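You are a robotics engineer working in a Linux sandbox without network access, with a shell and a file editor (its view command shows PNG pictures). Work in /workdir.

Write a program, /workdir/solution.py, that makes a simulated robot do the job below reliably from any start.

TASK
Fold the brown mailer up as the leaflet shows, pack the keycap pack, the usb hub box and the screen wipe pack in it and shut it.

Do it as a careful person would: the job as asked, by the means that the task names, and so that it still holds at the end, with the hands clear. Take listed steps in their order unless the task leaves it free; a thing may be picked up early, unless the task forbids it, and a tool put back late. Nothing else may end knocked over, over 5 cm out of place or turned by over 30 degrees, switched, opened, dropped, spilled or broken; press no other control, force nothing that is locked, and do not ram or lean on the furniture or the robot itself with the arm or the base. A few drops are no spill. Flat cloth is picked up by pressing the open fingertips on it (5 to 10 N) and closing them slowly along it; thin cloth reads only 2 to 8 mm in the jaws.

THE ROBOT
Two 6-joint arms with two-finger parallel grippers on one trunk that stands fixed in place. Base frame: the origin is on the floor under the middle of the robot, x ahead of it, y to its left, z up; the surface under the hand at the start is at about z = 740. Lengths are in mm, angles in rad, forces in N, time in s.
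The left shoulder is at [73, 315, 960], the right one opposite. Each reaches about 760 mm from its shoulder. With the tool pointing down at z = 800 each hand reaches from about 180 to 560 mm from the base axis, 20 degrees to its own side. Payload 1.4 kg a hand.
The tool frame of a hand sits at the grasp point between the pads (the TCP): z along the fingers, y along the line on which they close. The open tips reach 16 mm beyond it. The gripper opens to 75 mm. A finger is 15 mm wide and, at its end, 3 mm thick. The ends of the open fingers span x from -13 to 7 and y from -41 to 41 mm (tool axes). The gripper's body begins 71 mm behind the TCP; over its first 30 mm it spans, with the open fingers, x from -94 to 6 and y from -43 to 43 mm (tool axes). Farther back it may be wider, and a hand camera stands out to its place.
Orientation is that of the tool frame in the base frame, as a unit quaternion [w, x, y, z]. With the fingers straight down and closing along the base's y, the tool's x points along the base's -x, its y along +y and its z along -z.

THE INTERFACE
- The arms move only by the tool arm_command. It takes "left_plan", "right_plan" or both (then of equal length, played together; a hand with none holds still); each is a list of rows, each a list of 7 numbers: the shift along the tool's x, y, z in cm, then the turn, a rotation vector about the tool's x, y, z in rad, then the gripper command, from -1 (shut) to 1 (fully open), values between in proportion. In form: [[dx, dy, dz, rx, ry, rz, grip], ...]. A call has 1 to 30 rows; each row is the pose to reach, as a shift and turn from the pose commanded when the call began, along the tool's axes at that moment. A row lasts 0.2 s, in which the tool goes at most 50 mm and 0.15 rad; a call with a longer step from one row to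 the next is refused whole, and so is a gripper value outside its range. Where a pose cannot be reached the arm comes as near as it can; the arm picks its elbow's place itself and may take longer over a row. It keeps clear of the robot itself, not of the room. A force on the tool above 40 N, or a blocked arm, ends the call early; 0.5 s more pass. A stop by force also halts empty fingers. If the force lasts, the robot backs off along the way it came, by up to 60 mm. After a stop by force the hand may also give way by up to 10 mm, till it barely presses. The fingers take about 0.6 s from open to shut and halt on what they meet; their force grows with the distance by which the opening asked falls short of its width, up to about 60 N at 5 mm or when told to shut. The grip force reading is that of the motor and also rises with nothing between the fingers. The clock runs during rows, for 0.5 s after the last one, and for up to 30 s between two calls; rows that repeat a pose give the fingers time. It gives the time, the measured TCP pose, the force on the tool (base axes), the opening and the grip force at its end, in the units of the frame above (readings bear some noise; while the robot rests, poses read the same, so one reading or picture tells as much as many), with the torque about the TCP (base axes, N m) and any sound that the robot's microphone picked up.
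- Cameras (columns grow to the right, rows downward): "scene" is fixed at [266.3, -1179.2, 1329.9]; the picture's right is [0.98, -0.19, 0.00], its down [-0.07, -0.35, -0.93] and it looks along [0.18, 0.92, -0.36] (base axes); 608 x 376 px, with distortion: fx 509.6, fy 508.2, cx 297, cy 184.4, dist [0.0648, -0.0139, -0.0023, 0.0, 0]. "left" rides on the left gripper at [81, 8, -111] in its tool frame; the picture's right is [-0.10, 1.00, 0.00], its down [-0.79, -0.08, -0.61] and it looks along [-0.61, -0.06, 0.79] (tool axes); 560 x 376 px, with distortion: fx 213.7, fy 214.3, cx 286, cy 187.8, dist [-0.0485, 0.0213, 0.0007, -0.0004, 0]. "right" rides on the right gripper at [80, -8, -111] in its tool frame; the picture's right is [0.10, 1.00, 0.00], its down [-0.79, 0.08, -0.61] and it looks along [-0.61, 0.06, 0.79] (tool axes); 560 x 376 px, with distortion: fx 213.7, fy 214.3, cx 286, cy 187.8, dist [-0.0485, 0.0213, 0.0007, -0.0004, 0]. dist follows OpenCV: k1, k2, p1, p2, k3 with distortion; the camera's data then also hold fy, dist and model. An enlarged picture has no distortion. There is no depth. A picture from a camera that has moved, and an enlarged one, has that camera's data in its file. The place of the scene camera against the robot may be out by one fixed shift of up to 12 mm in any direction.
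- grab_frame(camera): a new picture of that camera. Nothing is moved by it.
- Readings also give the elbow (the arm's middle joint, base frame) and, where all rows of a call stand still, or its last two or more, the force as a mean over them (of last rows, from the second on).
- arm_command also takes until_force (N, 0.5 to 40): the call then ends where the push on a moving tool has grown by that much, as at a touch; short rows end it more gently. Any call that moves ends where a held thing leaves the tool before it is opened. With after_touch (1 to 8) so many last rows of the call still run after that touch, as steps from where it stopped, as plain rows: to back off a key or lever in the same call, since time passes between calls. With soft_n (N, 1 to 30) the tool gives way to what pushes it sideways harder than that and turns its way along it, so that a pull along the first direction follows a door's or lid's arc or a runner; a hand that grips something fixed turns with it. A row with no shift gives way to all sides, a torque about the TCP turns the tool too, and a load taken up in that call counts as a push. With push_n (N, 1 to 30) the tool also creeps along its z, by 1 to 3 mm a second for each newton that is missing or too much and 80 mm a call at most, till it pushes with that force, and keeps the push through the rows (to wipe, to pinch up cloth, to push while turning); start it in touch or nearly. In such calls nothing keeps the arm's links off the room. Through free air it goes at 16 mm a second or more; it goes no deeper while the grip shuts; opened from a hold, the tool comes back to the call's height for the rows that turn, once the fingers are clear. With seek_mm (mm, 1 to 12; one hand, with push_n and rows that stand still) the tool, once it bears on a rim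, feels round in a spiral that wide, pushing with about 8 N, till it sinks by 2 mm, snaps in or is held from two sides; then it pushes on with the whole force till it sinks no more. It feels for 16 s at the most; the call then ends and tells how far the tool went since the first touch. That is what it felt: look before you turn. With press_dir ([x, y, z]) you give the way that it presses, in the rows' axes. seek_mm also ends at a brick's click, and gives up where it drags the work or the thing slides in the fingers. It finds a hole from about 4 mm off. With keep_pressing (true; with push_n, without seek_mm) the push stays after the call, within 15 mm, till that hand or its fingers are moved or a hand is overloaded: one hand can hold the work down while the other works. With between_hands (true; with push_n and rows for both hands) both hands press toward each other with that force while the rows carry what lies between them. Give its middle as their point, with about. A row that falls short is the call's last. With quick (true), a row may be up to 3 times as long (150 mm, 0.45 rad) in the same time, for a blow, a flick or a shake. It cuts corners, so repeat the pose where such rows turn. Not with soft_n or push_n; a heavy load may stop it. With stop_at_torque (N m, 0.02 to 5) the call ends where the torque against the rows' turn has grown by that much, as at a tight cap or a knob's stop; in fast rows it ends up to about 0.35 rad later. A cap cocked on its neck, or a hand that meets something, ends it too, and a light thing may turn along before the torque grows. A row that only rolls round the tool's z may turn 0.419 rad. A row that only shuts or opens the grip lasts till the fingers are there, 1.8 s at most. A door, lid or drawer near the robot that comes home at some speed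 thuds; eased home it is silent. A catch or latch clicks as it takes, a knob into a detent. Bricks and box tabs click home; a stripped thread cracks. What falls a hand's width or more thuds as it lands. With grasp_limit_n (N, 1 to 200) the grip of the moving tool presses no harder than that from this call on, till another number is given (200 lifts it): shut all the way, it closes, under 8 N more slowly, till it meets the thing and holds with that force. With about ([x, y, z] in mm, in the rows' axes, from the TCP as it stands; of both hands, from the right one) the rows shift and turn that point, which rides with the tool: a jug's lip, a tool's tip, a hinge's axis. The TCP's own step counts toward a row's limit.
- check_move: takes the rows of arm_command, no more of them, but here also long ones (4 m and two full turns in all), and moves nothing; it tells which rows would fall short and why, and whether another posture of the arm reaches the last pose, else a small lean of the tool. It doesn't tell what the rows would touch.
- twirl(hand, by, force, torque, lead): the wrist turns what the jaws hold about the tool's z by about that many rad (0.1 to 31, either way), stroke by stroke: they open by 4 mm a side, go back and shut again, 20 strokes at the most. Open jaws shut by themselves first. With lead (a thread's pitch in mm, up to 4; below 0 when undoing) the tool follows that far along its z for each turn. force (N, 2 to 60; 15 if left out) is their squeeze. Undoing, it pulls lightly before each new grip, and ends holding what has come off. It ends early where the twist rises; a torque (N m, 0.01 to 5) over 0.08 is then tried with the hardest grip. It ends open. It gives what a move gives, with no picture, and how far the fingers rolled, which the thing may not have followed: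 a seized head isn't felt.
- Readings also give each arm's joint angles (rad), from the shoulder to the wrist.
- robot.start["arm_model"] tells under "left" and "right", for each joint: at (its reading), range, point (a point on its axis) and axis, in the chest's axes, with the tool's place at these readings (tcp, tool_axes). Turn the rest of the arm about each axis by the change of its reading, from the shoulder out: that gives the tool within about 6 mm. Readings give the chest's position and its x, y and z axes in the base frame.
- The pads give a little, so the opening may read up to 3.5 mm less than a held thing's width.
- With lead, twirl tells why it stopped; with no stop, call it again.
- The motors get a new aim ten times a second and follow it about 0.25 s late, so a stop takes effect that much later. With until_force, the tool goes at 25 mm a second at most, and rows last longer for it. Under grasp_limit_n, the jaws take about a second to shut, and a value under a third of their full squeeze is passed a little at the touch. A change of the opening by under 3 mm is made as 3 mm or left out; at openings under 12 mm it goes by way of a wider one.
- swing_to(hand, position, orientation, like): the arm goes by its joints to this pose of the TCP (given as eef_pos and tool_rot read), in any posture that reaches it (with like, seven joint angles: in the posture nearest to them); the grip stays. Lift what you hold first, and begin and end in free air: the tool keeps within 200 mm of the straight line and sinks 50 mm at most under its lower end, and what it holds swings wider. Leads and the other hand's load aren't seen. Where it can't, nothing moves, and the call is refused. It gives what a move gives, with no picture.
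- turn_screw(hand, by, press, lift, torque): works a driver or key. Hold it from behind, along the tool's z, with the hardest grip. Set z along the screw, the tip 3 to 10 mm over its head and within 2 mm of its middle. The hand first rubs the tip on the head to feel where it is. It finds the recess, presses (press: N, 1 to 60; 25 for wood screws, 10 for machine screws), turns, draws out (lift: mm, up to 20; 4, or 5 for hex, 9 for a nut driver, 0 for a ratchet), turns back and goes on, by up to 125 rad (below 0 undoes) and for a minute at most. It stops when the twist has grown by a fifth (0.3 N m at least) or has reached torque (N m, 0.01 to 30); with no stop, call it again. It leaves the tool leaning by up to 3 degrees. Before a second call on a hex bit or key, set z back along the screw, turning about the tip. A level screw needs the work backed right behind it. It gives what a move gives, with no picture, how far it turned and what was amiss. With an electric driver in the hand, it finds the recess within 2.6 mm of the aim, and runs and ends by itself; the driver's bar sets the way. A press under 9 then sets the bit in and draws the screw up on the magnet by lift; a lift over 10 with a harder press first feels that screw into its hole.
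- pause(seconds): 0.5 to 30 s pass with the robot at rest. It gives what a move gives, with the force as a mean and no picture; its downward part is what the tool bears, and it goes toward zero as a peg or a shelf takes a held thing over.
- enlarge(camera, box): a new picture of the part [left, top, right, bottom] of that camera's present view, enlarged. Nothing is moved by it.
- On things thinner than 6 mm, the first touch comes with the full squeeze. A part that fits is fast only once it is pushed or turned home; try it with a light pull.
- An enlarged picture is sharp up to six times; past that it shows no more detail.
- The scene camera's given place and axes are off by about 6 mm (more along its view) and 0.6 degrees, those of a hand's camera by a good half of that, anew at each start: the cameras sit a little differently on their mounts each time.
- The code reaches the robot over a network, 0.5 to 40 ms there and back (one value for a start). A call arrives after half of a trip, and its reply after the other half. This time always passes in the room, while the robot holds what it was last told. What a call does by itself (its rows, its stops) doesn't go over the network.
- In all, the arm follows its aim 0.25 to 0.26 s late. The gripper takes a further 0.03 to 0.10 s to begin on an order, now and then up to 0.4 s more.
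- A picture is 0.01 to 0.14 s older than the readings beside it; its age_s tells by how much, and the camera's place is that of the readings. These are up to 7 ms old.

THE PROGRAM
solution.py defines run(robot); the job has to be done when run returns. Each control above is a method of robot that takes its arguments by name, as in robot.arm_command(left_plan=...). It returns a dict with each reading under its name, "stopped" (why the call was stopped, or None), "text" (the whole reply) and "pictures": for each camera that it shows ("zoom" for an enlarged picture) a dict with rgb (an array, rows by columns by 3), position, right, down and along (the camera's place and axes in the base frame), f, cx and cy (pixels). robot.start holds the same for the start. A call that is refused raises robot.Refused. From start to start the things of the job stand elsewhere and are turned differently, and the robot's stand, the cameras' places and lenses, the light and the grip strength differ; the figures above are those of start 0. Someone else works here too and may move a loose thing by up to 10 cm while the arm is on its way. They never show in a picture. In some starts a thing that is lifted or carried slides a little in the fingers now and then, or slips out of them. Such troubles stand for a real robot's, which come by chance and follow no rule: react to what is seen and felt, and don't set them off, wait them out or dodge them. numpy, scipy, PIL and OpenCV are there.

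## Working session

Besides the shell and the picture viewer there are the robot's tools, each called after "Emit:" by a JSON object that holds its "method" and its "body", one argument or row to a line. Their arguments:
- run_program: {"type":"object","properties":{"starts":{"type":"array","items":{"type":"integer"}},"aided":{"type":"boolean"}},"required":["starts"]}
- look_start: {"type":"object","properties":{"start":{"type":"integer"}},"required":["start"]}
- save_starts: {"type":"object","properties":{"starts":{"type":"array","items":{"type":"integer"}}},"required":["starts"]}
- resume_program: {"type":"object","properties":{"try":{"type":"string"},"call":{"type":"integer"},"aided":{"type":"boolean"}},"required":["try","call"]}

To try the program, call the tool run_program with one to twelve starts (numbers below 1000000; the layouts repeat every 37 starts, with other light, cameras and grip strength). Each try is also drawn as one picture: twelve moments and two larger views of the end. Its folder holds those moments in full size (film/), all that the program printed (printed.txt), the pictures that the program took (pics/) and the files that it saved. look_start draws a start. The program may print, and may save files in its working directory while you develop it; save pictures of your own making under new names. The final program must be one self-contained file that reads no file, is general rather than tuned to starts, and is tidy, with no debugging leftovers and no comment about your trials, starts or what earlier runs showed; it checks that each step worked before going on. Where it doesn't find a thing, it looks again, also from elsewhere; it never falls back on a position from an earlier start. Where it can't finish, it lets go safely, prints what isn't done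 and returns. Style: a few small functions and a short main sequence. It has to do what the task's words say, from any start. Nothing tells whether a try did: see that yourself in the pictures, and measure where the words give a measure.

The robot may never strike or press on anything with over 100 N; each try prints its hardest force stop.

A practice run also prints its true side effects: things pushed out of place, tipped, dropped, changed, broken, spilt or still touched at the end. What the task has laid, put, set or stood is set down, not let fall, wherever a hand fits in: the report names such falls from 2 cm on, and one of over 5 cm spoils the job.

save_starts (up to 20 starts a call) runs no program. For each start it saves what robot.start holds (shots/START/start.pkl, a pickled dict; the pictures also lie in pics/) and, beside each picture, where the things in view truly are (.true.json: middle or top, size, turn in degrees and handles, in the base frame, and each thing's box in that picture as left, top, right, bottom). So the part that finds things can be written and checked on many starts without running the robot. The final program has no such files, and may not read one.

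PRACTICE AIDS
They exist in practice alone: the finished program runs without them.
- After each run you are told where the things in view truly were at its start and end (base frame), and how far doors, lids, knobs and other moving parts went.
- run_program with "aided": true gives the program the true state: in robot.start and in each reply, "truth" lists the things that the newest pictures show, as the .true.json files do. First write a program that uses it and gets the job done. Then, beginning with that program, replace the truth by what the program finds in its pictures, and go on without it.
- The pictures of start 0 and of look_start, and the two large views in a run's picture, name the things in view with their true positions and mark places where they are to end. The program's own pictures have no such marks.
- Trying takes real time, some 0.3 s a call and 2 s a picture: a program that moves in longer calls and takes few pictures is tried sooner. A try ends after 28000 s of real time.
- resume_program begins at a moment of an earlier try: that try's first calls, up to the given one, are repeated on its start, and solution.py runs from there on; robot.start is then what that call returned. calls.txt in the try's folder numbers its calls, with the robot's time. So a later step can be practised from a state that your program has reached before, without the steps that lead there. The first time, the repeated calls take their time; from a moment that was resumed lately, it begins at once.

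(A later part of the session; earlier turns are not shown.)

Emit:
{"method": "run_program", "body": {
  "starts": [1110,1113,1114,1116,1124,1130,1132,1135,1117,1118]
}}

```text
start 1110: the program ran to its end; ended at 1151 s after 630 calls; force stops 0; side effects: none; picture: runs/107_start1110/film.png
truly, at the start (base frame, mm): brown mailer middle [417.0, 91.0, 741.0], turned -55.0 degrees; keycap pack middle [545.0, 467.0, 749.0], turned 97.0 degrees; brown mailer inside top [420.0, 93.0, 743.0], turned -55.0 degrees; usb hub box middle [441.0, 410.0, 749.0], turned 167.0 degrees; screen wipe pack middle [451.0, -262.0, 748.0], turned -85.0 degrees; brown mailer front wall middle [345.0, 40.0, 741.0], turned to 0.0 degrees (shut 90.0, open 0.0); brown mailer right front ear middle [412.0, -53.0, 741.0], turned to -0.0 degrees (shut 90.0, open 0.0); brown mailer left front ear middle [279.0, 135.0, 741.0], turned to -0.0 degrees (shut 90.0, open 0.0); brown mailer right outer wall middle [489.0, -11.0, 741.0], turned to -0.0 degrees (shut 90.0, open 0.0); brown mailer left outer wall middle [344.0, 193.0, 741.0], turned to -0.0 degrees (shut 90.0, open 0.0); brown mailer right wall top middle [509.0, -40.0, 741.0], turned to 0.0 degrees (shut 90.0, open 0.0); brown mailer left wall top middle [324.0, 221.0, 741.0], turned to 0.0 degrees (shut 90.0, open 0.0); brown mailer right inner wall middle [529.0, -68.0, 741.0], turned to 0.0 degrees (shut 90.0, open 0.0); brown mailer back wall middle [489.0, 142.0, 741.0], turned to -0.0 degrees (shut 90.0, open 0.0); brown mailer left inner wall middle [304.0, 249.0, 741.0], turned to 0.0 degrees (shut 90.0, open 0.0); brown mailer right back ear middle [554.0, 47.0, 741.0], turned to 0.0 degrees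 (shut 90.0, open 0.0)
truly, at the end (base frame, mm): brown mailer middle [404.0, 2.0, 741.0], turned -90.0 degrees; brown mailer right wall top middle [404.0, -88.0, 805.0], turned to 89.2 degrees (shut 90.0, open 0.0); brown mailer left wall top middle [404.0, 92.0, 805.0], turned to 89.9 degrees (shut 90.0, open 0.0); brown mailer right outer wall middle [404.0, -92.0, 773.0], turned to 89.6 degrees (shut 90.0, open 0.0); brown mailer left outer wall middle [404.0, 95.0, 773.0], turned to 89.6 degrees (shut 90.0, open 0.0); brown mailer right inner wall middle [404.0, -85.0, 774.0], turned to 90.2 degrees (shut 90.0, open 0.0); brown mailer right lid wing middle [405.0, -80.0, 779.0], turned to 90.7 degrees (shut 90.0, open 0.0); brown mailer left inner wall middle [404.0, 88.0, 774.0], turned to 89.5 degrees (shut 90.0, open 0.0); brown mailer lid middle [404.0, 2.0, 802.0], turned to 91.5 degrees (shut 90.0, open 0.0); brown mailer front wall middle [347.0, 2.0, 773.0], turned to 89.5 degrees (shut 90.0, open 0.0); brown mailer back wall middle [460.0, 2.0, 773.0], turned to 90.9 degrees (shut 90.0, open 0.0); leaflet middle [774.0, -237.0, 873.0], turned -86.0 degrees
truly, parts that move: brown mailer front wall turns from 90 (shut) to 0 (open) degrees: 0 at the start, 0 to 141.6 on the way, 89.5 at the end; brown mailer right front ear turns from 90 (shut) to 0 (open) degrees: -0 at the start, -13.8 to 145 on the way, 89.5 at the end; brown mailer left front ear turns from 90 (shut) to 0 (open) degrees: -0 at the start, -13.8 to 143.8 on the way, 89.5 at the end; brown mailer right outer wall turns from 90 (shut) to 0 (open) degrees: -0 at the start, -0.3 to 90.4 on the way, 89.6 at the end; brown mailer left outer wall turns from 90 (shut) to 0 (open) degrees: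 -0 at the start, -0 to 90.4 on the way, 89.6 at the end; brown mailer right wall top turns from 90 (shut) to 0 (open) degrees: 0 at the start, -0.3 to 90.2 on the way, 89.2 at the end; brown mailer left wall top turns from 90 (shut) to 0 (open) degrees: 0 at the start, 0 to 90.9 on the way, 89.9 at the end; brown mailer right inner wall turns from 90 (shut) to 0 (open) degrees: 0 at the start, 0 to 107.4 on the way, 90.2 at the end
The mailer is folded, packed and shut.

start 1113: the program ran to its end; ended at 1102 s after 600 calls; force stops 0; side effects: none; picture: runs/107_start1113/film.png
truly, at the start (base frame, mm): brown mailer middle [285.0, -14.0, 741.0], turned -98.0 degrees; keycap pack middle [581.0, 126.0, 749.0], turned 141.0 degrees; brown mailer inside top [289.0, -15.0, 743.0], turned -98.0 degrees; usb hub box middle [545.0, 299.0, 749.0], turned -90.0 degrees; screen wipe pack middle [439.0, -396.0, 748.0], turned -138.0 degrees; brown mailer right back ear middle [355.0, -140.0, 741.0], turned to 0.0 degrees (shut 90.0, open 0.0); brown mailer right outer wall middle [268.0, -138.0, 741.0], turned to -0.0 degrees (shut 90.0, open 0.0); brown mailer right wall top middle [264.0, -173.0, 741.0], turned to 0.0 degrees (shut 90.0, open 0.0); brown mailer back wall middle [372.0, -26.0, 741.0], turned to -0.0 degrees (shut 90.0, open 0.0); brown mailer right inner wall middle [259.0, -207.0, 741.0], turned to 0.0 degrees (shut 90.0, open 0.0); brown mailer left wall top middle [306.0, 144.0, 741.0], turned to 0.0 degrees (shut 90.0, open 0.0); brown mailer left inner wall middle [311.0, 178.0, 741.0], turned to 0.0 degrees (shut 90.0, open 0.0); brown mailer left outer wall middle [302.0, 109.0, 741.0], turned to -0.0 degrees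 (shut 90.0, open 0.0); brown mailer right front ear middle [184.0, -117.0, 741.0], turned to -0.0 degrees (shut 90.0, open 0.0); brown mailer right lid wing middle [444.0, -142.0, 741.0], turned to 0.0 degrees (shut 90.0, open 0.0); brown mailer left front ear middle [214.0, 111.0, 741.0], turned to -0.0 degrees (shut 90.0, open 0.0)
truly, at the end (base frame, mm): brown mailer middle [403.0, -5.0, 741.0], turned -92.0 degrees; brown mailer left wall top middle [406.0, 85.0, 805.0], turned to 89.9 degrees (shut 90.0, open 0.0); brown mailer right wall top middle [400.0, -95.0, 805.0], turned to 89.4 degrees (shut 90.0, open 0.0); brown mailer left outer wall middle [406.0, 89.0, 773.0], turned to 89.6 degrees (shut 90.0, open 0.0); brown mailer right outer wall middle [400.0, -98.0, 773.0], turned to 89.6 degrees (shut 90.0, open 0.0); brown mailer right inner wall middle [400.0, -91.0, 774.0], turned to 90.0 degrees (shut 90.0, open 0.0); brown mailer right lid wing middle [402.0, -86.0, 779.0], turned to 92.9 degrees (shut 90.0, open 0.0); brown mailer lid middle [404.0, -5.0, 802.0], turned to 91.5 degrees (shut 90.0, open 0.0); brown mailer front wall middle [346.0, -3.0, 773.0], turned to 89.4 degrees (shut 90.0, open 0.0); brown mailer back wall middle [459.0, -7.0, 773.0], turned to 90.9 degrees (shut 90.0, open 0.0); leaflet middle [748.0, -439.0, 873.0], turned -100.0 degrees
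truly, parts that move: brown mailer right back ear turns from 90 (shut) to 0 (open) degrees: 0 at the start, -13.4 to 148.3 on the way, 89.5 at the end; brown mailer right outer wall turns from 90 (shut) to 0 (open) degrees: -0 at the start, -0.1 to 90.4 on the way, 89.6 at the end; brown mailer right wall top turns from 90 (shut) to 0 (open) degrees: 0 at the start, -0.5 to 90.4 on the way, 89.4 at the end; brown mailer back wall turns from 90 (shut) to 0 (open) degrees: -0 at the start, -0 to 92 on the way, 90.9 at the end; brown mailer right inner wall turns from 90 (shut) to 0 (open) degrees: 0 at the start, -0.5 to 108.1 on the way, 90 at the end; brown mailer left wall top turns from 90 (shut) to 0 (open) degrees: 0 at the start, 0 to 90.6 on the way, 89.9 at the end; brown mailer left inner wall turns from 90 (shut) to 0 (open) degrees: 0 at the start, 0 to 102.3 on the way, 89.4 at the end; brown mailer left outer wall turns from 90 (shut) to 0 (open) degrees: -0 at the start, -0 to 90.4 on the way, 89.6 at the end
The mailer is folded, packed and shut.

start 1114: the program ran to its end; ended at 1131 s after 638 calls; force stops 0; side effects: none; picture: runs/107_start1114/film.png
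truly, at the start (base frame, mm): brown mailer middle [369.0, 91.0, 741.0], turned -113.0 degrees; keycap pack middle [344.0, 385.0, 749.0], turned -81.0 degrees; brown mailer inside top [372.0, 90.0, 743.0], turned -113.0 degrees; usb hub box middle [434.0, 449.0, 749.0], turned -98.0 degrees; screen wipe pack middle [433.0, -243.0, 748.0], turned -10.0 degrees; brown mailer left front ear middle [334.0, 231.0, 741.0], turned to -0.0 degrees (shut 90.0, open 0.0); brown mailer left inner wall middle [444.0, 270.0, 741.0], turned to 0.0 degrees (shut 90.0, open 0.0); brown mailer left wall top middle [431.0, 239.0, 741.0], turned to 0.0 degrees (shut 90.0, open 0.0); brown mailer left outer wall middle [417.0, 207.0, 741.0], turned to -0.0 degrees (shut 90.0, open 0.0); brown mailer left back ear middle [493.0, 164.0, 741.0], turned to 0.0 degrees (shut 90.0, open 0.0); brown mailer front wall middle [288.0, 126.0, 741.0], turned to 0.0 degrees (shut 90.0, open 0.0); brown mailer back wall middle [450.0, 57.0, 741.0], turned to -0.0 degrees (shut 90.0, open 0.0); leaflet middle [704.0, -281.0, 873.0], turned -96.0 degrees; brown mailer left lid wing middle [570.0, 120.0, 741.0], turned to 0.0 degrees (shut 90.0, open 0.0); brown mailer right front ear middle [244.0, 19.0, 741.0], turned to -0.0 degrees (shut 90.0, open 0.0); brown mailer right inner wall middle [293.0, -87.0, 741.0], turned to 0.0 degrees (shut 90.0, open 0.0)
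truly, at the end (base frame, mm): brown mailer middle [384.0, 6.0, 741.0], turned -92.0 degrees; brown mailer left wall top middle [386.0, 97.0, 805.0], turned to 90.2 degrees (shut 90.0, open 0.0); brown mailer right wall top middle [381.0, -84.0, 805.0], turned to 90.2 degrees (shut 90.0, open 0.0); brown mailer left outer wall middle [387.0, 100.0, 773.0], turned to 89.6 degrees (shut 90.0, open 0.0); brown mailer right outer wall middle [381.0, -87.0, 773.0], turned to 89.6 degrees (shut 90.0, open 0.0); brown mailer left inner wall middle [386.0, 93.0, 773.0], turned to 89.1 degrees (shut 90.0, open 0.0); brown mailer right inner wall middle [381.0, -80.0, 773.0], turned to 89.1 degrees (shut 90.0, open 0.0); brown mailer right lid wing middle [382.0, -75.0, 779.0], turned to 91.2 degrees (shut 90.0, open 0.0); brown mailer lid middle [384.0, 6.0, 802.0], turned to 91.5 degrees (shut 90.0, open 0.0); brown mailer front wall middle [327.0, 8.0, 773.0], turned to 89.5 degrees (shut 90.0, open 0.0); brown mailer back wall middle [440.0, 5.0, 773.0], turned to 90.9 degrees (shut 90.0, open 0.0); leaflet middle [704.0, -281.0, 873.0], turned -96.0 degrees
truly, parts that move: brown mailer left front ear turns from 90 (shut) to 0 (open) degrees: -0 at the start, -14.1 to 145.2 on the way, 89.5 at the end; brown mailer left inner wall turns from 90 (shut) to 0 (open) degrees: 0 at the start, 0 to 109.1 on the way, 89.1 at the end; brown mailer left wall top turns from 90 (shut) to 0 (open) degrees: 0 at the start, 0 to 91.4 on the way, 90.2 at the end; brown mailer left outer wall turns from 90 (shut) to 0 (open) degrees: -0 at the start, -0 to 90.4 on the way, 89.6 at the end; brown mailer left back ear turns from 90 (shut) to 0 (open) degrees: 0 at the start, -20.2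 to 149.5 on the way, 89.5 at the end; brown mailer front wall turns from 90 (shut) to 0 (open) degrees: 0 at the start, 0 to 141.7 on the way, 89.5 at the end; brown mailer back wall turns from 90 (shut) to 0 (open) degrees: -0 at the start, -0 to 92.4 on the way, 90.9 at the end; brown mailer left lid wing turns from 90 (shut) to 0 (open) degrees: 0 at the start, -0.3 to 168.8 on the way, 91.6 at the end
The mailer is folded, packed and shut.

start 1116: the program ran to its end; ended at 1229 s after 669 calls; force stops 0; side effects: none; picture: runs/107_start1116/film.png
truly, at the start (base frame, mm): brown mailer middle [407.0, 160.0, 741.0], turned -91.0 degrees; keycap pack middle [463.0, 480.0, 749.0], turned 34.0 degrees; brown mailer inside top [411.0, 160.0, 743.0], turned -91.0 degrees; usb hub box middle [563.0, 423.0, 749.0], turned -76.0 degrees; screen wipe pack middle [529.0, -239.0, 748.0], turned -3.0 degrees; brown mailer right front ear middle [318.0, 47.0, 741.0], turned to -0.0 degrees (shut 90.0, open 0.0); brown mailer right wall top middle [404.0, 0.0, 741.0], turned to 0.0 degrees (shut 90.0, open 0.0); brown mailer left front ear middle [322.0, 277.0, 741.0], turned to -0.0 degrees (shut 90.0, open 0.0); brown mailer right outer wall middle [404.0, 35.0, 741.0], turned to -0.0 degrees (shut 90.0, open 0.0); brown mailer left inner wall middle [411.0, 354.0, 741.0], turned to 0.0 degrees (shut 90.0, open 0.0); brown mailer left wall top middle [410.0, 320.0, 741.0], turned to 0.0 degrees (shut 90.0, open 0.0); brown mailer right inner wall middle [403.0, -34.0, 741.0], turned to 0.0 degrees (shut 90.0, open 0.0); brown mailer front wall middle [319.0, 162.0, 741.0], turned to 0.0 degrees (shut 90.0, open 0.0); brown mailer left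 outer wall middle [409.0, 285.0, 741.0], turned to -0.0 degrees (shut 90.0, open 0.0); brown mailer left back ear middle [496.0, 273.0, 741.0], turned to 0.0 degrees (shut 90.0, open 0.0); brown mailer right back ear middle [491.0, 43.0, 741.0], turned to 0.0 degrees (shut 90.0, open 0.0)
truly, at the end (base frame, mm): brown mailer middle [375.0, -8.0, 741.0], turned -95.0 degrees; brown mailer right wall top middle [367.0, -98.0, 805.0], turned to 90.2 degrees (shut 90.0, open 0.0); brown mailer left wall top middle [383.0, 81.0, 804.0], turned to 90.9 degrees (shut 90.0, open 0.0); brown mailer right outer wall middle [366.0, -102.0, 773.0], turned to 89.6 degrees (shut 90.0, open 0.0); brown mailer left outer wall middle [383.0, 85.0, 773.0], turned to 89.6 degrees (shut 90.0, open 0.0); brown mailer right inner wall middle [367.0, -94.0, 773.0], turned to 89.1 degrees (shut 90.0, open 0.0); brown mailer right lid wing middle [369.0, -90.0, 779.0], turned to 90.3 degrees (shut 90.0, open 0.0); brown mailer left inner wall middle [383.0, 78.0, 773.0], turned to 88.4 degrees (shut 90.0, open 0.0); brown mailer lid middle [375.0, -8.0, 802.0], turned to 91.5 degrees (shut 90.0, open 0.0); brown mailer front wall middle [318.0, -3.0, 773.0], turned to 89.4 degrees (shut 90.0, open 0.0); brown mailer back wall middle [431.0, -14.0, 773.0], turned to 90.9 degrees (shut 90.0, open 0.0); leaflet middle [733.0, -249.0, 873.0], turned -84.0 degrees
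truly, parts that move: brown mailer right front ear turns from 90 (shut) to 0 (open) degrees: -0 at the start, -13.2 to 144.4 on the way, 89.5 at the end; brown mailer right wall top turns from 90 (shut) to 0 (open) degrees: 0 at the start, -0.5 to 90.8 on the way, 90.2 at the end; brown mailer left front ear turns from 90 (shut) to 0 (open) degrees: -0 at the start, -13.2 to 140.2 on the way, 89.5 at the end; brown mailer right outer wall turns from 90 (shut) to 0 (open) degrees: -0 at the start, -0.1 to 90.4 on the way, 89.6 at the end; brown mailer left inner wall turns from 90 (shut) to 0 (open) degrees: 0 at the start, 0 to 104 on the way, 88.4 at the end; brown mailer left wall top turns from 90 (shut) to 0 (open) degrees: 0 at the start, 0 to 91.6 on the way, 90.9 at the end; brown mailer right inner wall turns from 90 (shut) to 0 (open) degrees: 0 at the start, -0.5 to 101.6 on the way, 89.1 at the end; brown mailer front wall turns from 90 (shut) to 0 (open) degrees: 0 at the start, 0 to 141.3 on the way, 89.4 at the end
The mailer is folded, packed and shut.

start 1124: the program ran to its end; ended at 1083 s after 603 calls; force stops 0; side effects: none; picture: runs/107_start1124/film.png
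truly, at the start (base frame, mm): brown mailer middle [391.0, -1.0, 741.0], turned -85.0 degrees; keycap pack middle [450.0, 319.0, 749.0], turned -15.0 degrees; brown mailer inside top [395.0, -1.0, 743.0], turned -85.0 degrees; usb hub box middle [552.0, 203.0, 749.0], turned -135.0 degrees; screen wipe pack middle [459.0, -332.0, 748.0], turned -82.0 degrees; brown mailer left wall top middle [378.0, 158.0, 741.0], turned to 0.0 degrees (shut 90.0, open 0.0); brown mailer left inner wall middle [375.0, 192.0, 741.0], turned to 0.0 degrees (shut 90.0, open 0.0); brown mailer right front ear middle [314.0, -123.0, 741.0], turned to -0.0 degrees (shut 90.0, open 0.0); brown mailer left outer wall middle [381.0, 123.0, 741.0], turned to -0.0 degrees (shut 90.0, open 0.0); brown mailer front wall middle [304.0, -9.0, 741.0], turned to -0.0 degrees (shut 90.0, open 0.0); brown mailer left front ear middle [295.0, 106.0, 741.0], turned to -0.0 degrees (shut 90.0, open 0.0); brown mailer right outer wall middle [402.0, -126.0, 741.0], turned to -0.0 degrees (shut 90.0, open 0.0); brown mailer right wall top middle [404.0, -161.0, 741.0], turned to 0.0 degrees (shut 90.0, open 0.0); brown mailer left back ear middle [468.0, 120.0, 741.0], turned to 0.0 degrees (shut 90.0, open 0.0); brown mailer right inner wall middle [407.0, -195.0, 741.0], turned to 0.0 degrees (shut 90.0, open 0.0); brown mailer right back ear middle [487.0, -109.0, 741.0], turned to 0.0 degrees (shut 90.0, open 0.0)
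truly, at the end (base frame, mm): brown mailer middle [389.0, 9.0, 741.0], turned -89.0 degrees; brown mailer left wall top middle [388.0, 99.0, 804.0], turned to 90.6 degrees (shut 90.0, open 0.0); brown mailer right wall top middle [390.0, -81.0, 805.0], turned to 89.1 degrees (shut 90.0, open 0.0); brown mailer left outer wall middle [388.0, 103.0, 773.0], turned to 89.6 degrees (shut 90.0, open 0.0); brown mailer right outer wall middle [390.0, -85.0, 773.0], turned to 89.6 degrees (shut 90.0, open 0.0); brown mailer left inner wall middle [388.0, 95.0, 773.0], turned to 88.7 degrees (shut 90.0, open 0.0); brown mailer left lid wing middle [389.0, 91.0, 779.0], turned to 90.9 degrees (shut 90.0, open 0.0); brown mailer right inner wall middle [390.0, -77.0, 774.0], turned to 90.2 degrees (shut 90.0, open 0.0); brown mailer right lid wing middle [391.0, -73.0, 779.0], turned to 90.8 degrees (shut 90.0, open 0.0); brown mailer lid middle [390.0, 9.0, 802.0], turned to 91.5 degrees (shut 90.0, open 0.0); brown mailer front wall middle [332.0, 8.0, 773.0], turned to 89.5 degrees (shut 90.0, open 0.0); brown mailer back wall middle [445.0, 10.0, 773.0], turned to 90.9 degrees (shut 90.0, open 0.0); leaflet middle [771.0, -411.0, 873.0], turned -89.0 degrees
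truly, parts that move: brown mailer left wall top turns from 90 (shut) to 0 (open) degrees: 0 at the start, 0 to 91.2 on the way, 90.6 at the end; brown mailer left inner wall turns from 90 (shut) to 0 (open) degrees: 0 at the start, 0 to 101.6 on the way, 88.7 at the end; brown mailer right front ear turns from 90 (shut) to 0 (open) degrees: -0 at the start, -14.4 to 142.1 on the way, 89.5 at the end; brown mailer left outer wall turns from 90 (shut) to 0 (open) degrees: -0 at the start, -0 to 90.4 on the way, 89.6 at the end; brown mailer front wall turns from 90 (shut) to 0 (open) degrees: -0 at the start, -0 to 141.8 on the way, 89.5 at the end; brown mailer left front ear turns from 90 (shut) to 0 (open) degrees: -0 at the start, -14.4 to 144.2 on the way, 89.5 at the end; brown mailer right outer wall turns from 90 (shut) to 0 (open) degrees: -0 at the start, -0.1 to 90.4 on the way, 89.6 at the end; brown mailer right wall top turns from 90 (shut) to 0 (open) degrees: 0 at the start, -0.3 to 90.2 on the way, 89.1 at the end
The mailer is folded, packed and shut.

start 1130: the program ran to its end; ended at 1148 s after 641 calls; force stops 0; side effects: none; picture: runs/107_start1130/film.png
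truly, at the start (base frame, mm): brown mailer middle [407.0, 30.0, 741.0], turned -112.0 degrees; keycap pack middle [674.0, 283.0, 749.0], turned 84.0 degrees; brown mailer inside top [411.0, 28.0, 743.0], turned -112.0 degrees; usb hub box middle [539.0, 389.0, 749.0], turned 108.0 degrees; screen wipe pack middle [472.0, -356.0, 748.0], turned 135.0 degrees; brown mailer right front ear middle [284.0, -45.0, 741.0], turned to -0.0 degrees (shut 90.0, open 0.0); brown mailer right outer wall middle [361.0, -86.0, 741.0], turned to -0.0 degrees (shut 90.0, open 0.0); brown mailer right wall top middle [348.0, -119.0, 741.0], turned to 0.0 degrees (shut 90.0, open 0.0); brown mailer right inner wall middle [335.0, -151.0, 741.0], turned to 0.0 degrees (shut 90.0, open 0.0); brown mailer front wall middle [326.0, 62.0, 741.0], turned to 0.0 degrees (shut 90.0, open 0.0); brown mailer right back ear middle [445.0, -109.0, 741.0], turned to 0.0 degrees (shut 90.0, open 0.0); brown mailer left front ear middle [369.0, 168.0, 741.0], turned to -0.0 degrees (shut 90.0, open 0.0); brown mailer back wall middle [489.0, -3.0, 741.0], turned to -0.0 degrees (shut 90.0, open 0.0); brown mailer left outer wall middle [454.0, 146.0, 741.0], turned to -0.0 degrees (shut 90.0, open 0.0); brown mailer left wall top middle [467.0, 178.0, 741.0], turned to 0.0 degrees (shut 90.0, open 0.0); brown mailer left inner wall middle [479.0, 210.0, 741.0], turned to 0.0 degrees (shut 90.0, open 0.0)
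truly, at the end (base frame, mm): brown mailer middle [377.0, -7.0, 741.0], turned -93.0 degrees; brown mailer right wall top middle [372.0, -98.0, 805.0], turned to 89.1 degrees (shut 90.0, open 0.0); brown mailer left wall top middle [381.0, 83.0, 804.0], turned to 90.7 degrees (shut 90.0, open 0.0); brown mailer right outer wall middle [372.0, -101.0, 773.0], turned to 89.6 degrees (shut 90.0, open 0.0); brown mailer left outer wall middle [382.0, 86.0, 773.0], turned to 89.6 degrees (shut 90.0, open 0.0); brown mailer right inner wall middle [372.0, -94.0, 774.0], turned to 90.2 degrees (shut 90.0, open 0.0); brown mailer right lid wing middle [373.0, -89.0, 779.0], turned to 90.4 degrees (shut 90.0, open 0.0); brown mailer left inner wall middle [381.0, 79.0, 773.0], turned to 88.6 degrees (shut 90.0, open 0.0); brown mailer lid middle [377.0, -7.0, 802.0], turned to 91.5 degrees (shut 90.0, open 0.0); brown mailer front wall middle [320.0, -4.0, 773.0], turned to 89.5 degrees (shut 90.0, open 0.0); brown mailer back wall middle [432.0, -11.0, 773.0], turned to 90.9 degrees (shut 90.0, open 0.0); leaflet middle [752.0, -283.0, 873.0], turned -102.0 degrees
truly, parts that move: brown mailer right front ear turns from 90 (shut) to 0 (open) degrees: -0 at the start, -14.3 to 145.1 on the way, 89.5 at the end; brown mailer right outer wall turns from 90 (shut) to 0 (open) degrees: -0 at the start, -0.1 to 90.4 on the way, 89.6 at the end; brown mailer right wall top turns from 90 (shut) to 0 (open) degrees: 0 at the start, -0.3 to 90 on the way, 89.1 at the end; brown mailer right inner wall turns from 90 (shut) to 0 (open) degrees: 0 at the start, 0 to 108 on the way, 90.2 at the end; brown mailer front wall turns from 90 (shut) to 0 (open) degrees: 0 at the start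, 0 to 141.8 on the way, 89.5 at the end; brown mailer right back ear turns from 90 (shut) to 0 (open) degrees: 0 at the start, -18.7 to 145.7 on the way, 89.5 at the end; brown mailer left front ear turns from 90 (shut) to 0 (open) degrees: -0 at the start, -14.3 to 142.7 on the way, 89.5 at the end; brown mailer back wall turns from 90 (shut) to 0 (open) degrees: -0 at the start, -0 to 91.8 on the way, 90.9 at the end
The mailer is folded, packed and shut.

start 1132: the program ran to its end; ended at 1171 s after 664 calls; force stops 0; side effects: none; picture: runs/107_start1132/film.png
truly, at the start (base frame, mm): brown mailer middle [364.0, -45.0, 741.0], turned -126.0 degrees; keycap pack middle [312.0, 177.0, 749.0], turned 174.0 degrees; brown mailer inside top [367.0, -47.0, 743.0], turned -126.0 degrees; usb hub box middle [451.0, 283.0, 749.0], turned -73.0 degrees; screen wipe pack middle [393.0, -349.0, 748.0], turned -38.0 degrees; brown mailer left front ear middle [362.0, 99.0, 741.0], turned to -0.0 degrees (shut 90.0, open 0.0); brown mailer right outer wall middle [290.0, -146.0, 741.0], turned to -0.0 degrees (shut 90.0, open 0.0); brown mailer front wall middle [293.0, 7.0, 741.0], turned to 0.0 degrees (shut 90.0, open 0.0); brown mailer right wall top middle [269.0, -174.0, 741.0], turned to 0.0 degrees (shut 90.0, open 0.0); brown mailer right back ear middle [366.0, -189.0, 741.0], turned to 0.0 degrees (shut 90.0, open 0.0); brown mailer right front ear middle [226.0, -86.0, 741.0], turned to -0.0 degrees (shut 90.0, open 0.0); brown mailer right inner wall middle [249.0, -201.0, 741.0], turned to 0.0 degrees (shut 90.0, open 0.0); brown mailer left outer wall middle [438.0, 56.0, 741.0], turned to -0.0 degrees (shut 90.0, open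 0.0); brown mailer left wall top middle [458.0, 84.0, 741.0], turned to 0.0 degrees (shut 90.0, open 0.0); brown mailer back wall middle [435.0, -97.0, 741.0], turned to -0.0 degrees (shut 90.0, open 0.0); brown mailer left inner wall middle [479.0, 112.0, 741.0], turned to 0.0 degrees (shut 90.0, open 0.0)
truly, at the end (base frame, mm): brown mailer middle [400.0, -15.0, 741.0], turned -91.0 degrees; brown mailer left wall top middle [401.0, 76.0, 805.0], turned to 90.0 degrees (shut 90.0, open 0.0); brown mailer right wall top middle [398.0, -105.0, 805.0], turned to 89.7 degrees (shut 90.0, open 0.0); brown mailer left outer wall middle [401.0, 79.0, 773.0], turned to 89.6 degrees (shut 90.0, open 0.0); brown mailer right outer wall middle [398.0, -108.0, 773.0], turned to 89.6 degrees (shut 90.0, open 0.0); brown mailer right inner wall middle [398.0, -101.0, 774.0], turned to 89.7 degrees (shut 90.0, open 0.0); brown mailer right lid wing middle [400.0, -96.0, 779.0], turned to 91.1 degrees (shut 90.0, open 0.0); brown mailer lid middle [400.0, -15.0, 802.0], turned to 91.5 degrees (shut 90.0, open 0.0); brown mailer front wall middle [343.0, -14.0, 773.0], turned to 89.5 degrees (shut 90.0, open 0.0); brown mailer back wall middle [456.0, -15.0, 773.0], turned to 90.9 degrees (shut 90.0, open 0.0); leaflet middle [751.0, -330.0, 873.0], turned -105.0 degrees
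truly, parts that move: brown mailer left front ear turns from 90 (shut) to 0 (open) degrees: -0 at the start, -10.9 to 143.3 on the way, 89.5 at the end; brown mailer right outer wall turns from 90 (shut) to 0 (open) degrees: -0 at the start, -0 to 90.4 on the way, 89.6 at the end; brown mailer front wall turns from 90 (shut) to 0 (open) degrees: 0 at the start, 0 to 140.2 on the way, 89.5 at the end; brown mailer right wall top turns from 90 (shut) to 0 (open) degrees: 0 at the start, -0.3 to 90.5 on the way, 89.7 at the end; brown mailer right back ear turns from 90 (shut) to 0 (open) degrees: 0 at the start, -17.5 to 146.4 on the way, 89.5 at the end; brown mailer right front ear turns from 90 (shut) to 0 (open) degrees: -0 at the start, -10.9 to 144.5 on the way, 89.5 at the end; brown mailer right inner wall turns from 90 (shut) to 0 (open) degrees: 0 at the start, 0 to 106.1 on the way, 89.7 at the end; brown mailer left outer wall turns from 90 (shut) to 0 (open) degrees: -0 at the start, -0 to 90.4 on the way, 89.6 at the end
The mailer is folded, packed and shut.

start 1135: the program ran to its end; ended at 1112 s after 618 calls; force stops 0; side effects: none; picture: runs/107_start1135/film.png
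truly, at the start (base frame, mm): brown mailer middle [339.0, -49.0, 741.0], turned -118.0 degrees; keycap pack middle [276.0, 275.0, 749.0], turned 6.0 degrees; brown mailer inside top [343.0, -51.0, 743.0], turned -118.0 degrees; usb hub box middle [533.0, 168.0, 749.0], turned -134.0 degrees; screen wipe pack middle [351.0, -462.0, 748.0], turned 9.0 degrees; brown mailer right back ear middle [361.0, -191.0, 741.0], turned to 0.0 degrees (shut 90.0, open 0.0); brown mailer right outer wall middle [280.0, -159.0, 741.0], turned to -0.0 degrees (shut 90.0, open 0.0); brown mailer back wall middle [417.0, -91.0, 741.0], turned to -0.0 degrees (shut 90.0, open 0.0); brown mailer right lid wing middle [444.0, -224.0, 741.0], turned to 0.0 degrees (shut 90.0, open 0.0); brown mailer right wall top middle [264.0, -190.0, 741.0], turned to 0.0 degrees (shut 90.0, open 0.0); brown mailer right inner wall middle [248.0, -220.0, 741.0], turned to 0.0 degrees (shut 90.0, open 0.0); brown mailer lid middle [493.0, -131.0, 741.0], turned to -0.0 degrees (shut 90.0, open 0.0); brown mailer left front ear middle [317.0, 93.0, 741.0], turned to -0.0 degrees (shut 90.0, open 0.0); brown mailer right front ear middle [209.0, -110.0, 741.0], turned to -0.0 degrees (shut 90.0, open 0.0); brown mailer front wall middle [262.0, -8.0, 741.0], turned to 0.0 degrees (shut 90.0, open 0.0); brown mailer left outer wall middle [398.0, 61.0, 741.0], turned to -0.0 degrees (shut 90.0, open 0.0)
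truly, at the end (base frame, mm): brown mailer middle [381.0, 9.0, 741.0], turned -90.0 degrees; brown mailer left wall top middle [381.0, 99.0, 805.0], turned to 90.1 degrees (shut 90.0, open 0.0); brown mailer right wall top middle [381.0, -82.0, 805.0], turned to 89.7 degrees (shut 90.0, open 0.0); brown mailer left outer wall middle [381.0, 102.0, 773.0], turned to 89.6 degrees (shut 90.0, open 0.0); brown mailer right outer wall middle [381.0, -85.0, 773.0], turned to 89.6 degrees (shut 90.0, open 0.0); brown mailer left inner wall middle [381.0, 95.0, 774.0], turned to 89.2 degrees (shut 90.0, open 0.0); brown mailer right inner wall middle [381.0, -78.0, 774.0], turned to 89.7 degrees (shut 90.0, open 0.0); brown mailer right lid wing middle [382.0, -74.0, 779.0], turned to 89.9 degrees (shut 90.0, open 0.0); brown mailer lid middle [381.0, 9.0, 802.0], turned to 91.5 degrees (shut 90.0, open 0.0); brown mailer front wall middle [324.0, 8.0, 773.0], turned to 89.5 degrees (shut 90.0, open 0.0); brown mailer back wall middle [437.0, 9.0, 773.0], turned to 90.9 degrees (shut 90.0, open 0.0); leaflet middle [756.0, -354.0, 873.0], turned -80.0 degrees
truly, parts that move: brown mailer right back ear turns from 90 (shut) to 0 (open) degrees: 0 at the start, -15.1 to 146.1 on the way, 89.5 at the end; brown mailer right outer wall turns from 90 (shut) to 0 (open) degrees: -0 at the start, -0.1 to 90.4 on the way, 89.6 at the end; brown mailer back wall turns from 90 (shut) to 0 (open) degrees: -0 at the start, -0 to 91.1 on the way, 90.9 at the end; brown mailer right lid wing turns from 90 (shut) to 0 (open) degrees: 0 at the start, -1 to 164.5 on the way, 89.9 at the end; brown mailer right wall top turns from 90 (shut) to 0 (open) degrees: 0 at the start, -0.3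 to 90.6 on the way, 89.7 at the end; brown mailer right inner wall turns from 90 (shut) to 0 (open) degrees: 0 at the start, 0 to 106.9 on the way, 89.7 at the end; brown mailer lid turns from 90 (shut) to 0 (open) degrees: -0 at the start, -32.5 to 91.5 on the way, 91.5 at the end; brown mailer left front ear turns from 90 (shut) to 0 (open) degrees: -0 at the start, -13.5 to 143.9 on the way, 89.5 at the end
The mailer is folded, packed and shut.

start 1117: the program ran to its end; ended at 1202 s after 667 calls; force stops 0; side effects: none; picture: runs/107_start1117/film.png
truly, at the start (base frame, mm): brown mailer middle [435.0, 86.0, 741.0], turned -71.0 degrees; keycap pack middle [426.0, 543.0, 749.0], turned 11.0 degrees; brown mailer inside top [439.0, 87.0, 743.0], turned -71.0 degrees; usb hub box middle [528.0, 454.0, 749.0], turned 16.0 degrees; screen wipe pack middle [348.0, -188.0, 748.0], turned 2.0 degrees; brown mailer front wall middle [353.0, 57.0, 741.0], turned to 0.0 degrees (shut 90.0, open 0.0); brown mailer right front ear middle [391.0, -51.0, 741.0], turned to -0.0 degrees (shut 90.0, open 0.0); brown mailer left front ear middle [316.0, 166.0, 741.0], turned to -0.0 degrees (shut 90.0, open 0.0); brown mailer right outer wall middle [476.0, -32.0, 741.0], turned to -0.0 degrees (shut 90.0, open 0.0); brown mailer left outer wall middle [395.0, 204.0, 741.0], turned to -0.0 degrees (shut 90.0, open 0.0); brown mailer right wall top middle [488.0, -65.0, 741.0], turned to 0.0 degrees (shut 90.0, open 0.0); brown mailer left wall top middle [383.0, 237.0, 741.0], turned to 0.0 degrees (shut 90.0, open 0.0); brown mailer right inner wall middle [499.0, -97.0, 741.0], turned to 0.0 degrees (shut 90.0, open 0.0); brown mailer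 left inner wall middle [372.0, 270.0, 741.0], turned to 0.0 degrees (shut 90.0, open 0.0); brown mailer back wall middle [519.0, 115.0, 741.0], turned to -0.0 degrees (shut 90.0, open 0.0); brown mailer right back ear middle [555.0, 6.0, 741.0], turned to 0.0 degrees (shut 90.0, open 0.0)
truly, at the end (base frame, mm): brown mailer middle [388.0, -11.0, 741.0], turned -85.0 degrees; brown mailer right wall top middle [396.0, -101.0, 805.0], turned to 89.6 degrees (shut 90.0, open 0.0); brown mailer left wall top middle [379.0, 79.0, 805.0], turned to 89.0 degrees (shut 90.0, open 0.0); brown mailer right outer wall middle [396.0, -104.0, 773.0], turned to 89.6 degrees (shut 90.0, open 0.0); brown mailer right inner wall middle [395.0, -97.0, 774.0], turned to 89.8 degrees (shut 90.0, open 0.0); brown mailer right lid wing middle [396.0, -92.0, 779.0], turned to 91.0 degrees (shut 90.0, open 0.0); brown mailer left outer wall middle [379.0, 82.0, 773.0], turned to 89.6 degrees (shut 90.0, open 0.0); brown mailer left inner wall middle [380.0, 75.0, 774.0], turned to 90.3 degrees (shut 90.0, open 0.0); brown mailer lid middle [388.0, -11.0, 802.0], turned to 91.5 degrees (shut 90.0, open 0.0); brown mailer front wall middle [331.0, -16.0, 773.0], turned to 89.4 degrees (shut 90.0, open 0.0); brown mailer tuck flap middle [334.0, -16.0, 772.0], turned to 88.1 degrees (shut 90.0, open 0.0); brown mailer back wall middle [443.0, -6.0, 773.0], turned to 90.9 degrees (shut 90.0, open 0.0)
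truly, parts that move: brown mailer front wall turns from 90 (shut) to 0 (open) degrees: 0 at the start, 0 to 141.8 on the way, 89.4 at the end; brown mailer right front ear turns from 90 (shut) to 0 (open) degrees: -0 at the start, -14.3 to 144.3 on the way, 89.5 at the end; brown mailer left front ear turns from 90 (shut) to 0 (open) degrees: -0 at the start, -14.3 to 141.3 on the way, 89.5 at the end; brown mailer right outer wall turns from 90 (shut) to 0 (open) degrees: -0 at the start, -0 to 90.4 on the way, 89.6 at the end; brown mailer left outer wall turns from 90 (shut) to 0 (open) degrees: -0 at the start, -0 to 90.4 on the way, 89.6 at the end; brown mailer right wall top turns from 90 (shut) to 0 (open) degrees: 0 at the start, -0.3 to 90.7 on the way, 89.6 at the end; brown mailer left wall top turns from 90 (shut) to 0 (open) degrees: 0 at the start, 0 to 89.8 on the way, 89 at the end; brown mailer right inner wall turns from 90 (shut) to 0 (open) degrees: 0 at the start, 0 to 108.1 on the way, 89.8 at the end
The mailer is folded, packed and shut.

start 1118: the program ran to its end; ended at 1326 s after 769 calls; force stops 0; side effects: none; picture: runs/107_start1118/film.png
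truly, at the start (base frame, mm): brown mailer middle [329.0, 48.0, 741.0], turned -79.0 degrees; keycap pack middle [270.0, 400.0, 749.0], turned -84.0 degrees; brown mailer inside top [333.0, 49.0, 743.0], turned -79.0 degrees; usb hub box middle [512.0, 308.0, 749.0], turned 122.0 degrees; screen wipe pack middle [261.0, -370.0, 748.0], turned -110.0 degrees; brown mailer right front ear middle [265.0, -81.0, 741.0], turned to -0.0 degrees (shut 90.0, open 0.0); brown mailer left inner wall middle [293.0, 239.0, 741.0], turned to 0.0 degrees (shut 90.0, open 0.0); brown mailer right outer wall middle [352.0, -75.0, 741.0], turned to -0.0 degrees (shut 90.0, open 0.0); brown mailer left wall top middle [300.0, 205.0, 741.0], turned to 0.0 degrees (shut 90.0, open 0.0); brown mailer front wall middle [243.0, 32.0, 741.0], turned to 0.0 degrees (shut 90.0, open 0.0); brown mailer right wall top middle [358.0, -109.0, 741.0], turned to 0.0 degrees (shut 90.0, open 0.0); brown mailer left outer wall middle [306.0, 171.0, 741.0], turned to -0.0 degrees (shut 90.0, open 0.0); brown mailer right inner wall middle [365.0, -143.0, 741.0], turned to 0.0 degrees (shut 90.0, open 0.0); brown mailer left back ear middle [393.0, 177.0, 741.0], turned to 0.0 degrees (shut 90.0, open 0.0); brown mailer right back ear middle [435.0, -49.0, 741.0], turned to 0.0 degrees (shut 90.0, open 0.0); brown mailer left front ear middle [223.0, 145.0, 741.0], turned to -0.0 degrees (shut 90.0, open 0.0)
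truly, at the end (base frame, mm): brown mailer middle [340.0, 186.0, 741.0], turned -68.0 degrees; keycap pack middle [318.0, 217.0, 752.0], turned -155.0 degrees; brown mailer inside top [344.0, 187.0, 743.0], turned -68.0 degrees; usb hub box middle [343.0, 179.0, 752.0], turned -151.0 degrees; screen wipe pack middle [366.0, 135.0, 751.0], turned -155.0 degrees; brown mailer left lid wing middle [342.0, 275.0, 860.0], turned to 89.6 degrees (shut 90.0, open 0.0); brown mailer tuck flap middle [370.0, 198.0, 908.0], turned to 104.3 degrees (shut 90.0, open 0.0); brown mailer lid middle [394.0, 207.0, 859.0], turned to -1.0 degrees (shut 90.0, open 0.0); brown mailer left wall top middle [307.0, 270.0, 805.0], turned to 89.0 degrees (shut 90.0, open 0.0); brown mailer left outer wall middle [305.0, 273.0, 773.0], turned to 89.6 degrees (shut 90.0, open 0.0); brown mailer left inner wall middle [308.0, 266.0, 774.0], turned to 90.4 degrees (shut 90.0, open 0.0); brown mailer back wall middle [393.0, 207.0, 773.0], turned to 89.5 degrees (shut 90.0, open 0.0); brown mailer right lid wing middle [405.0, 118.0, 860.0], turned to 78.0 degrees (shut 90.0, open 0.0); brown mailer front wall middle [288.0, 165.0, 773.0], turned to 90.2 degrees (shut 90.0, open 0.0); brown mailer right wall top middle [373.0, 102.0, 804.0], turned to 93.3 degrees (shut 90.0, open 0.0); leaflet middle [689.0, -326.0, 873.0], turned -91.0 degrees
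truly, parts that move: brown mailer right front ear turns from 90 (shut) to 0 (open) degrees: -0 at the start, -9 to 143.6 on the way, 89.5 at the end; brown mailer left inner wall turns from 90 (shut) to 0 (open) degrees: 0 at the start, 0 to 102.9 on the way, 90.4 at the end; brown mailer right outer wall turns from 90 (shut) to 0 (open) degrees: -0 at the start, -0.1 to 90.4 on the way, 89.6 at the end; brown mailer left wall top turns from 90 (shut) to 0 (open) degrees: 0 at the start, 0 to 89.8 on the way, 89 at the end; brown mailer front wall turns from 90 (shut) to 0 (open) degrees: 0 at the start, 0 to 139.3 on the way, 90.2 at the end; brown mailer right wall top turns from 90 (shut) to 0 (open) degrees: 0 at the start, -0.4 to 95 on the way, 93.3 at the end; brown mailer left outer wall turns from 90 (shut) to 0 (open) degrees: -0 at the start, -0 to 90.4 on the way, 89.6 at the end; brown mailer right inner wall turns from 90 (shut) to 0 (open) degrees: 0 at the start, 0 to 109.7 on the way, 86 at the end
Stopped, as the left arm does not reach. Not done: shut the lid
```

```bash
cd /workdir; ls; ls runs | tail -20; ls runs/107_start1118 runs/107_start1118/film; ls runs/107_start1118/pics | tail -30; cat runs/107_start1118/printed.txt; wc -l src/*
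```

```text
c1.py
c2.py
c3.py
c4.py
c5.py
ctl0.py
dev.py
dry.py
ds.py
e.py
ed.py
fin.sh
fisher.py
go.sh
inj.py
l.sh
lay.py
ld.py
lib0.py
lt.sh
mc.py
mk.sh
mont.py
mv.py
o.py
o.sh
o2.py
old
opt.py
p1.py
p2.py
pics
pk.py
runs
s.sh
shape.py
shots
sl.py
solution.py
src
start0
summ.py
t1.py
t10.py
t11.py
t12.py
t13.py
t14.py
t15.py
t16.py
t17.py
t18.py
t19.py
t2.py
t20.py
t21.py
t22.py
t23.py
t24.py
t25.py
t3.py
t4.py
t5.py
t6.py
t7.py
t8.py
t9.py
v
vis0.py
wg.py
x.py
x0.py
x1.py
x2.py
x3.py
x4.py
x5.py
x6.py
x7.py
x8.py
xa.py
104_start32
105_start32
106_start1
106_start15
106_start17
106_start2
106_start26
106_start27
106_start28
106_start35
107_start1110
107_start1113
107_start1114
107_start1116
107_start1117
107_start1118
107_start1124
107_start1130
107_start1132
107_start1135
runs/107_start1118:
calls.txt
film
film.png
pics
printed.txt
solution.py

runs/107_start1118/film:
00_0s.png
01_36s.png
02_81s.png
03_121s.png
04_187s.png
05_318s.png
06_440s.png
07_681s.png
08_802s.png
09_936s.png
10_1158s.png
11_1326s.png
730_left.json
730_left.png
732_right.json
732_right.png
734_left.json
734_left.png
736_right.json
736_right.png
743_left.json
743_left.png
763_left.json
763_left.png
765_right.json
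765_right.png
767_left.json
767_left.png
769_right.json
769_right.png
776_left.json
776_left.png
796_left.json
796_left.png
798_right.json
798_right.png
801_left.json
801_left.png
803_right.json
803_right.png
810_left.json
810_left.png
Stopped, as the left arm does not reach. Not done: shut the lid
  318 src/core.py
  326 src/job.py
  101 src/model.py
  218 src/see.py
  538 src/steps.py
 1501 total
```

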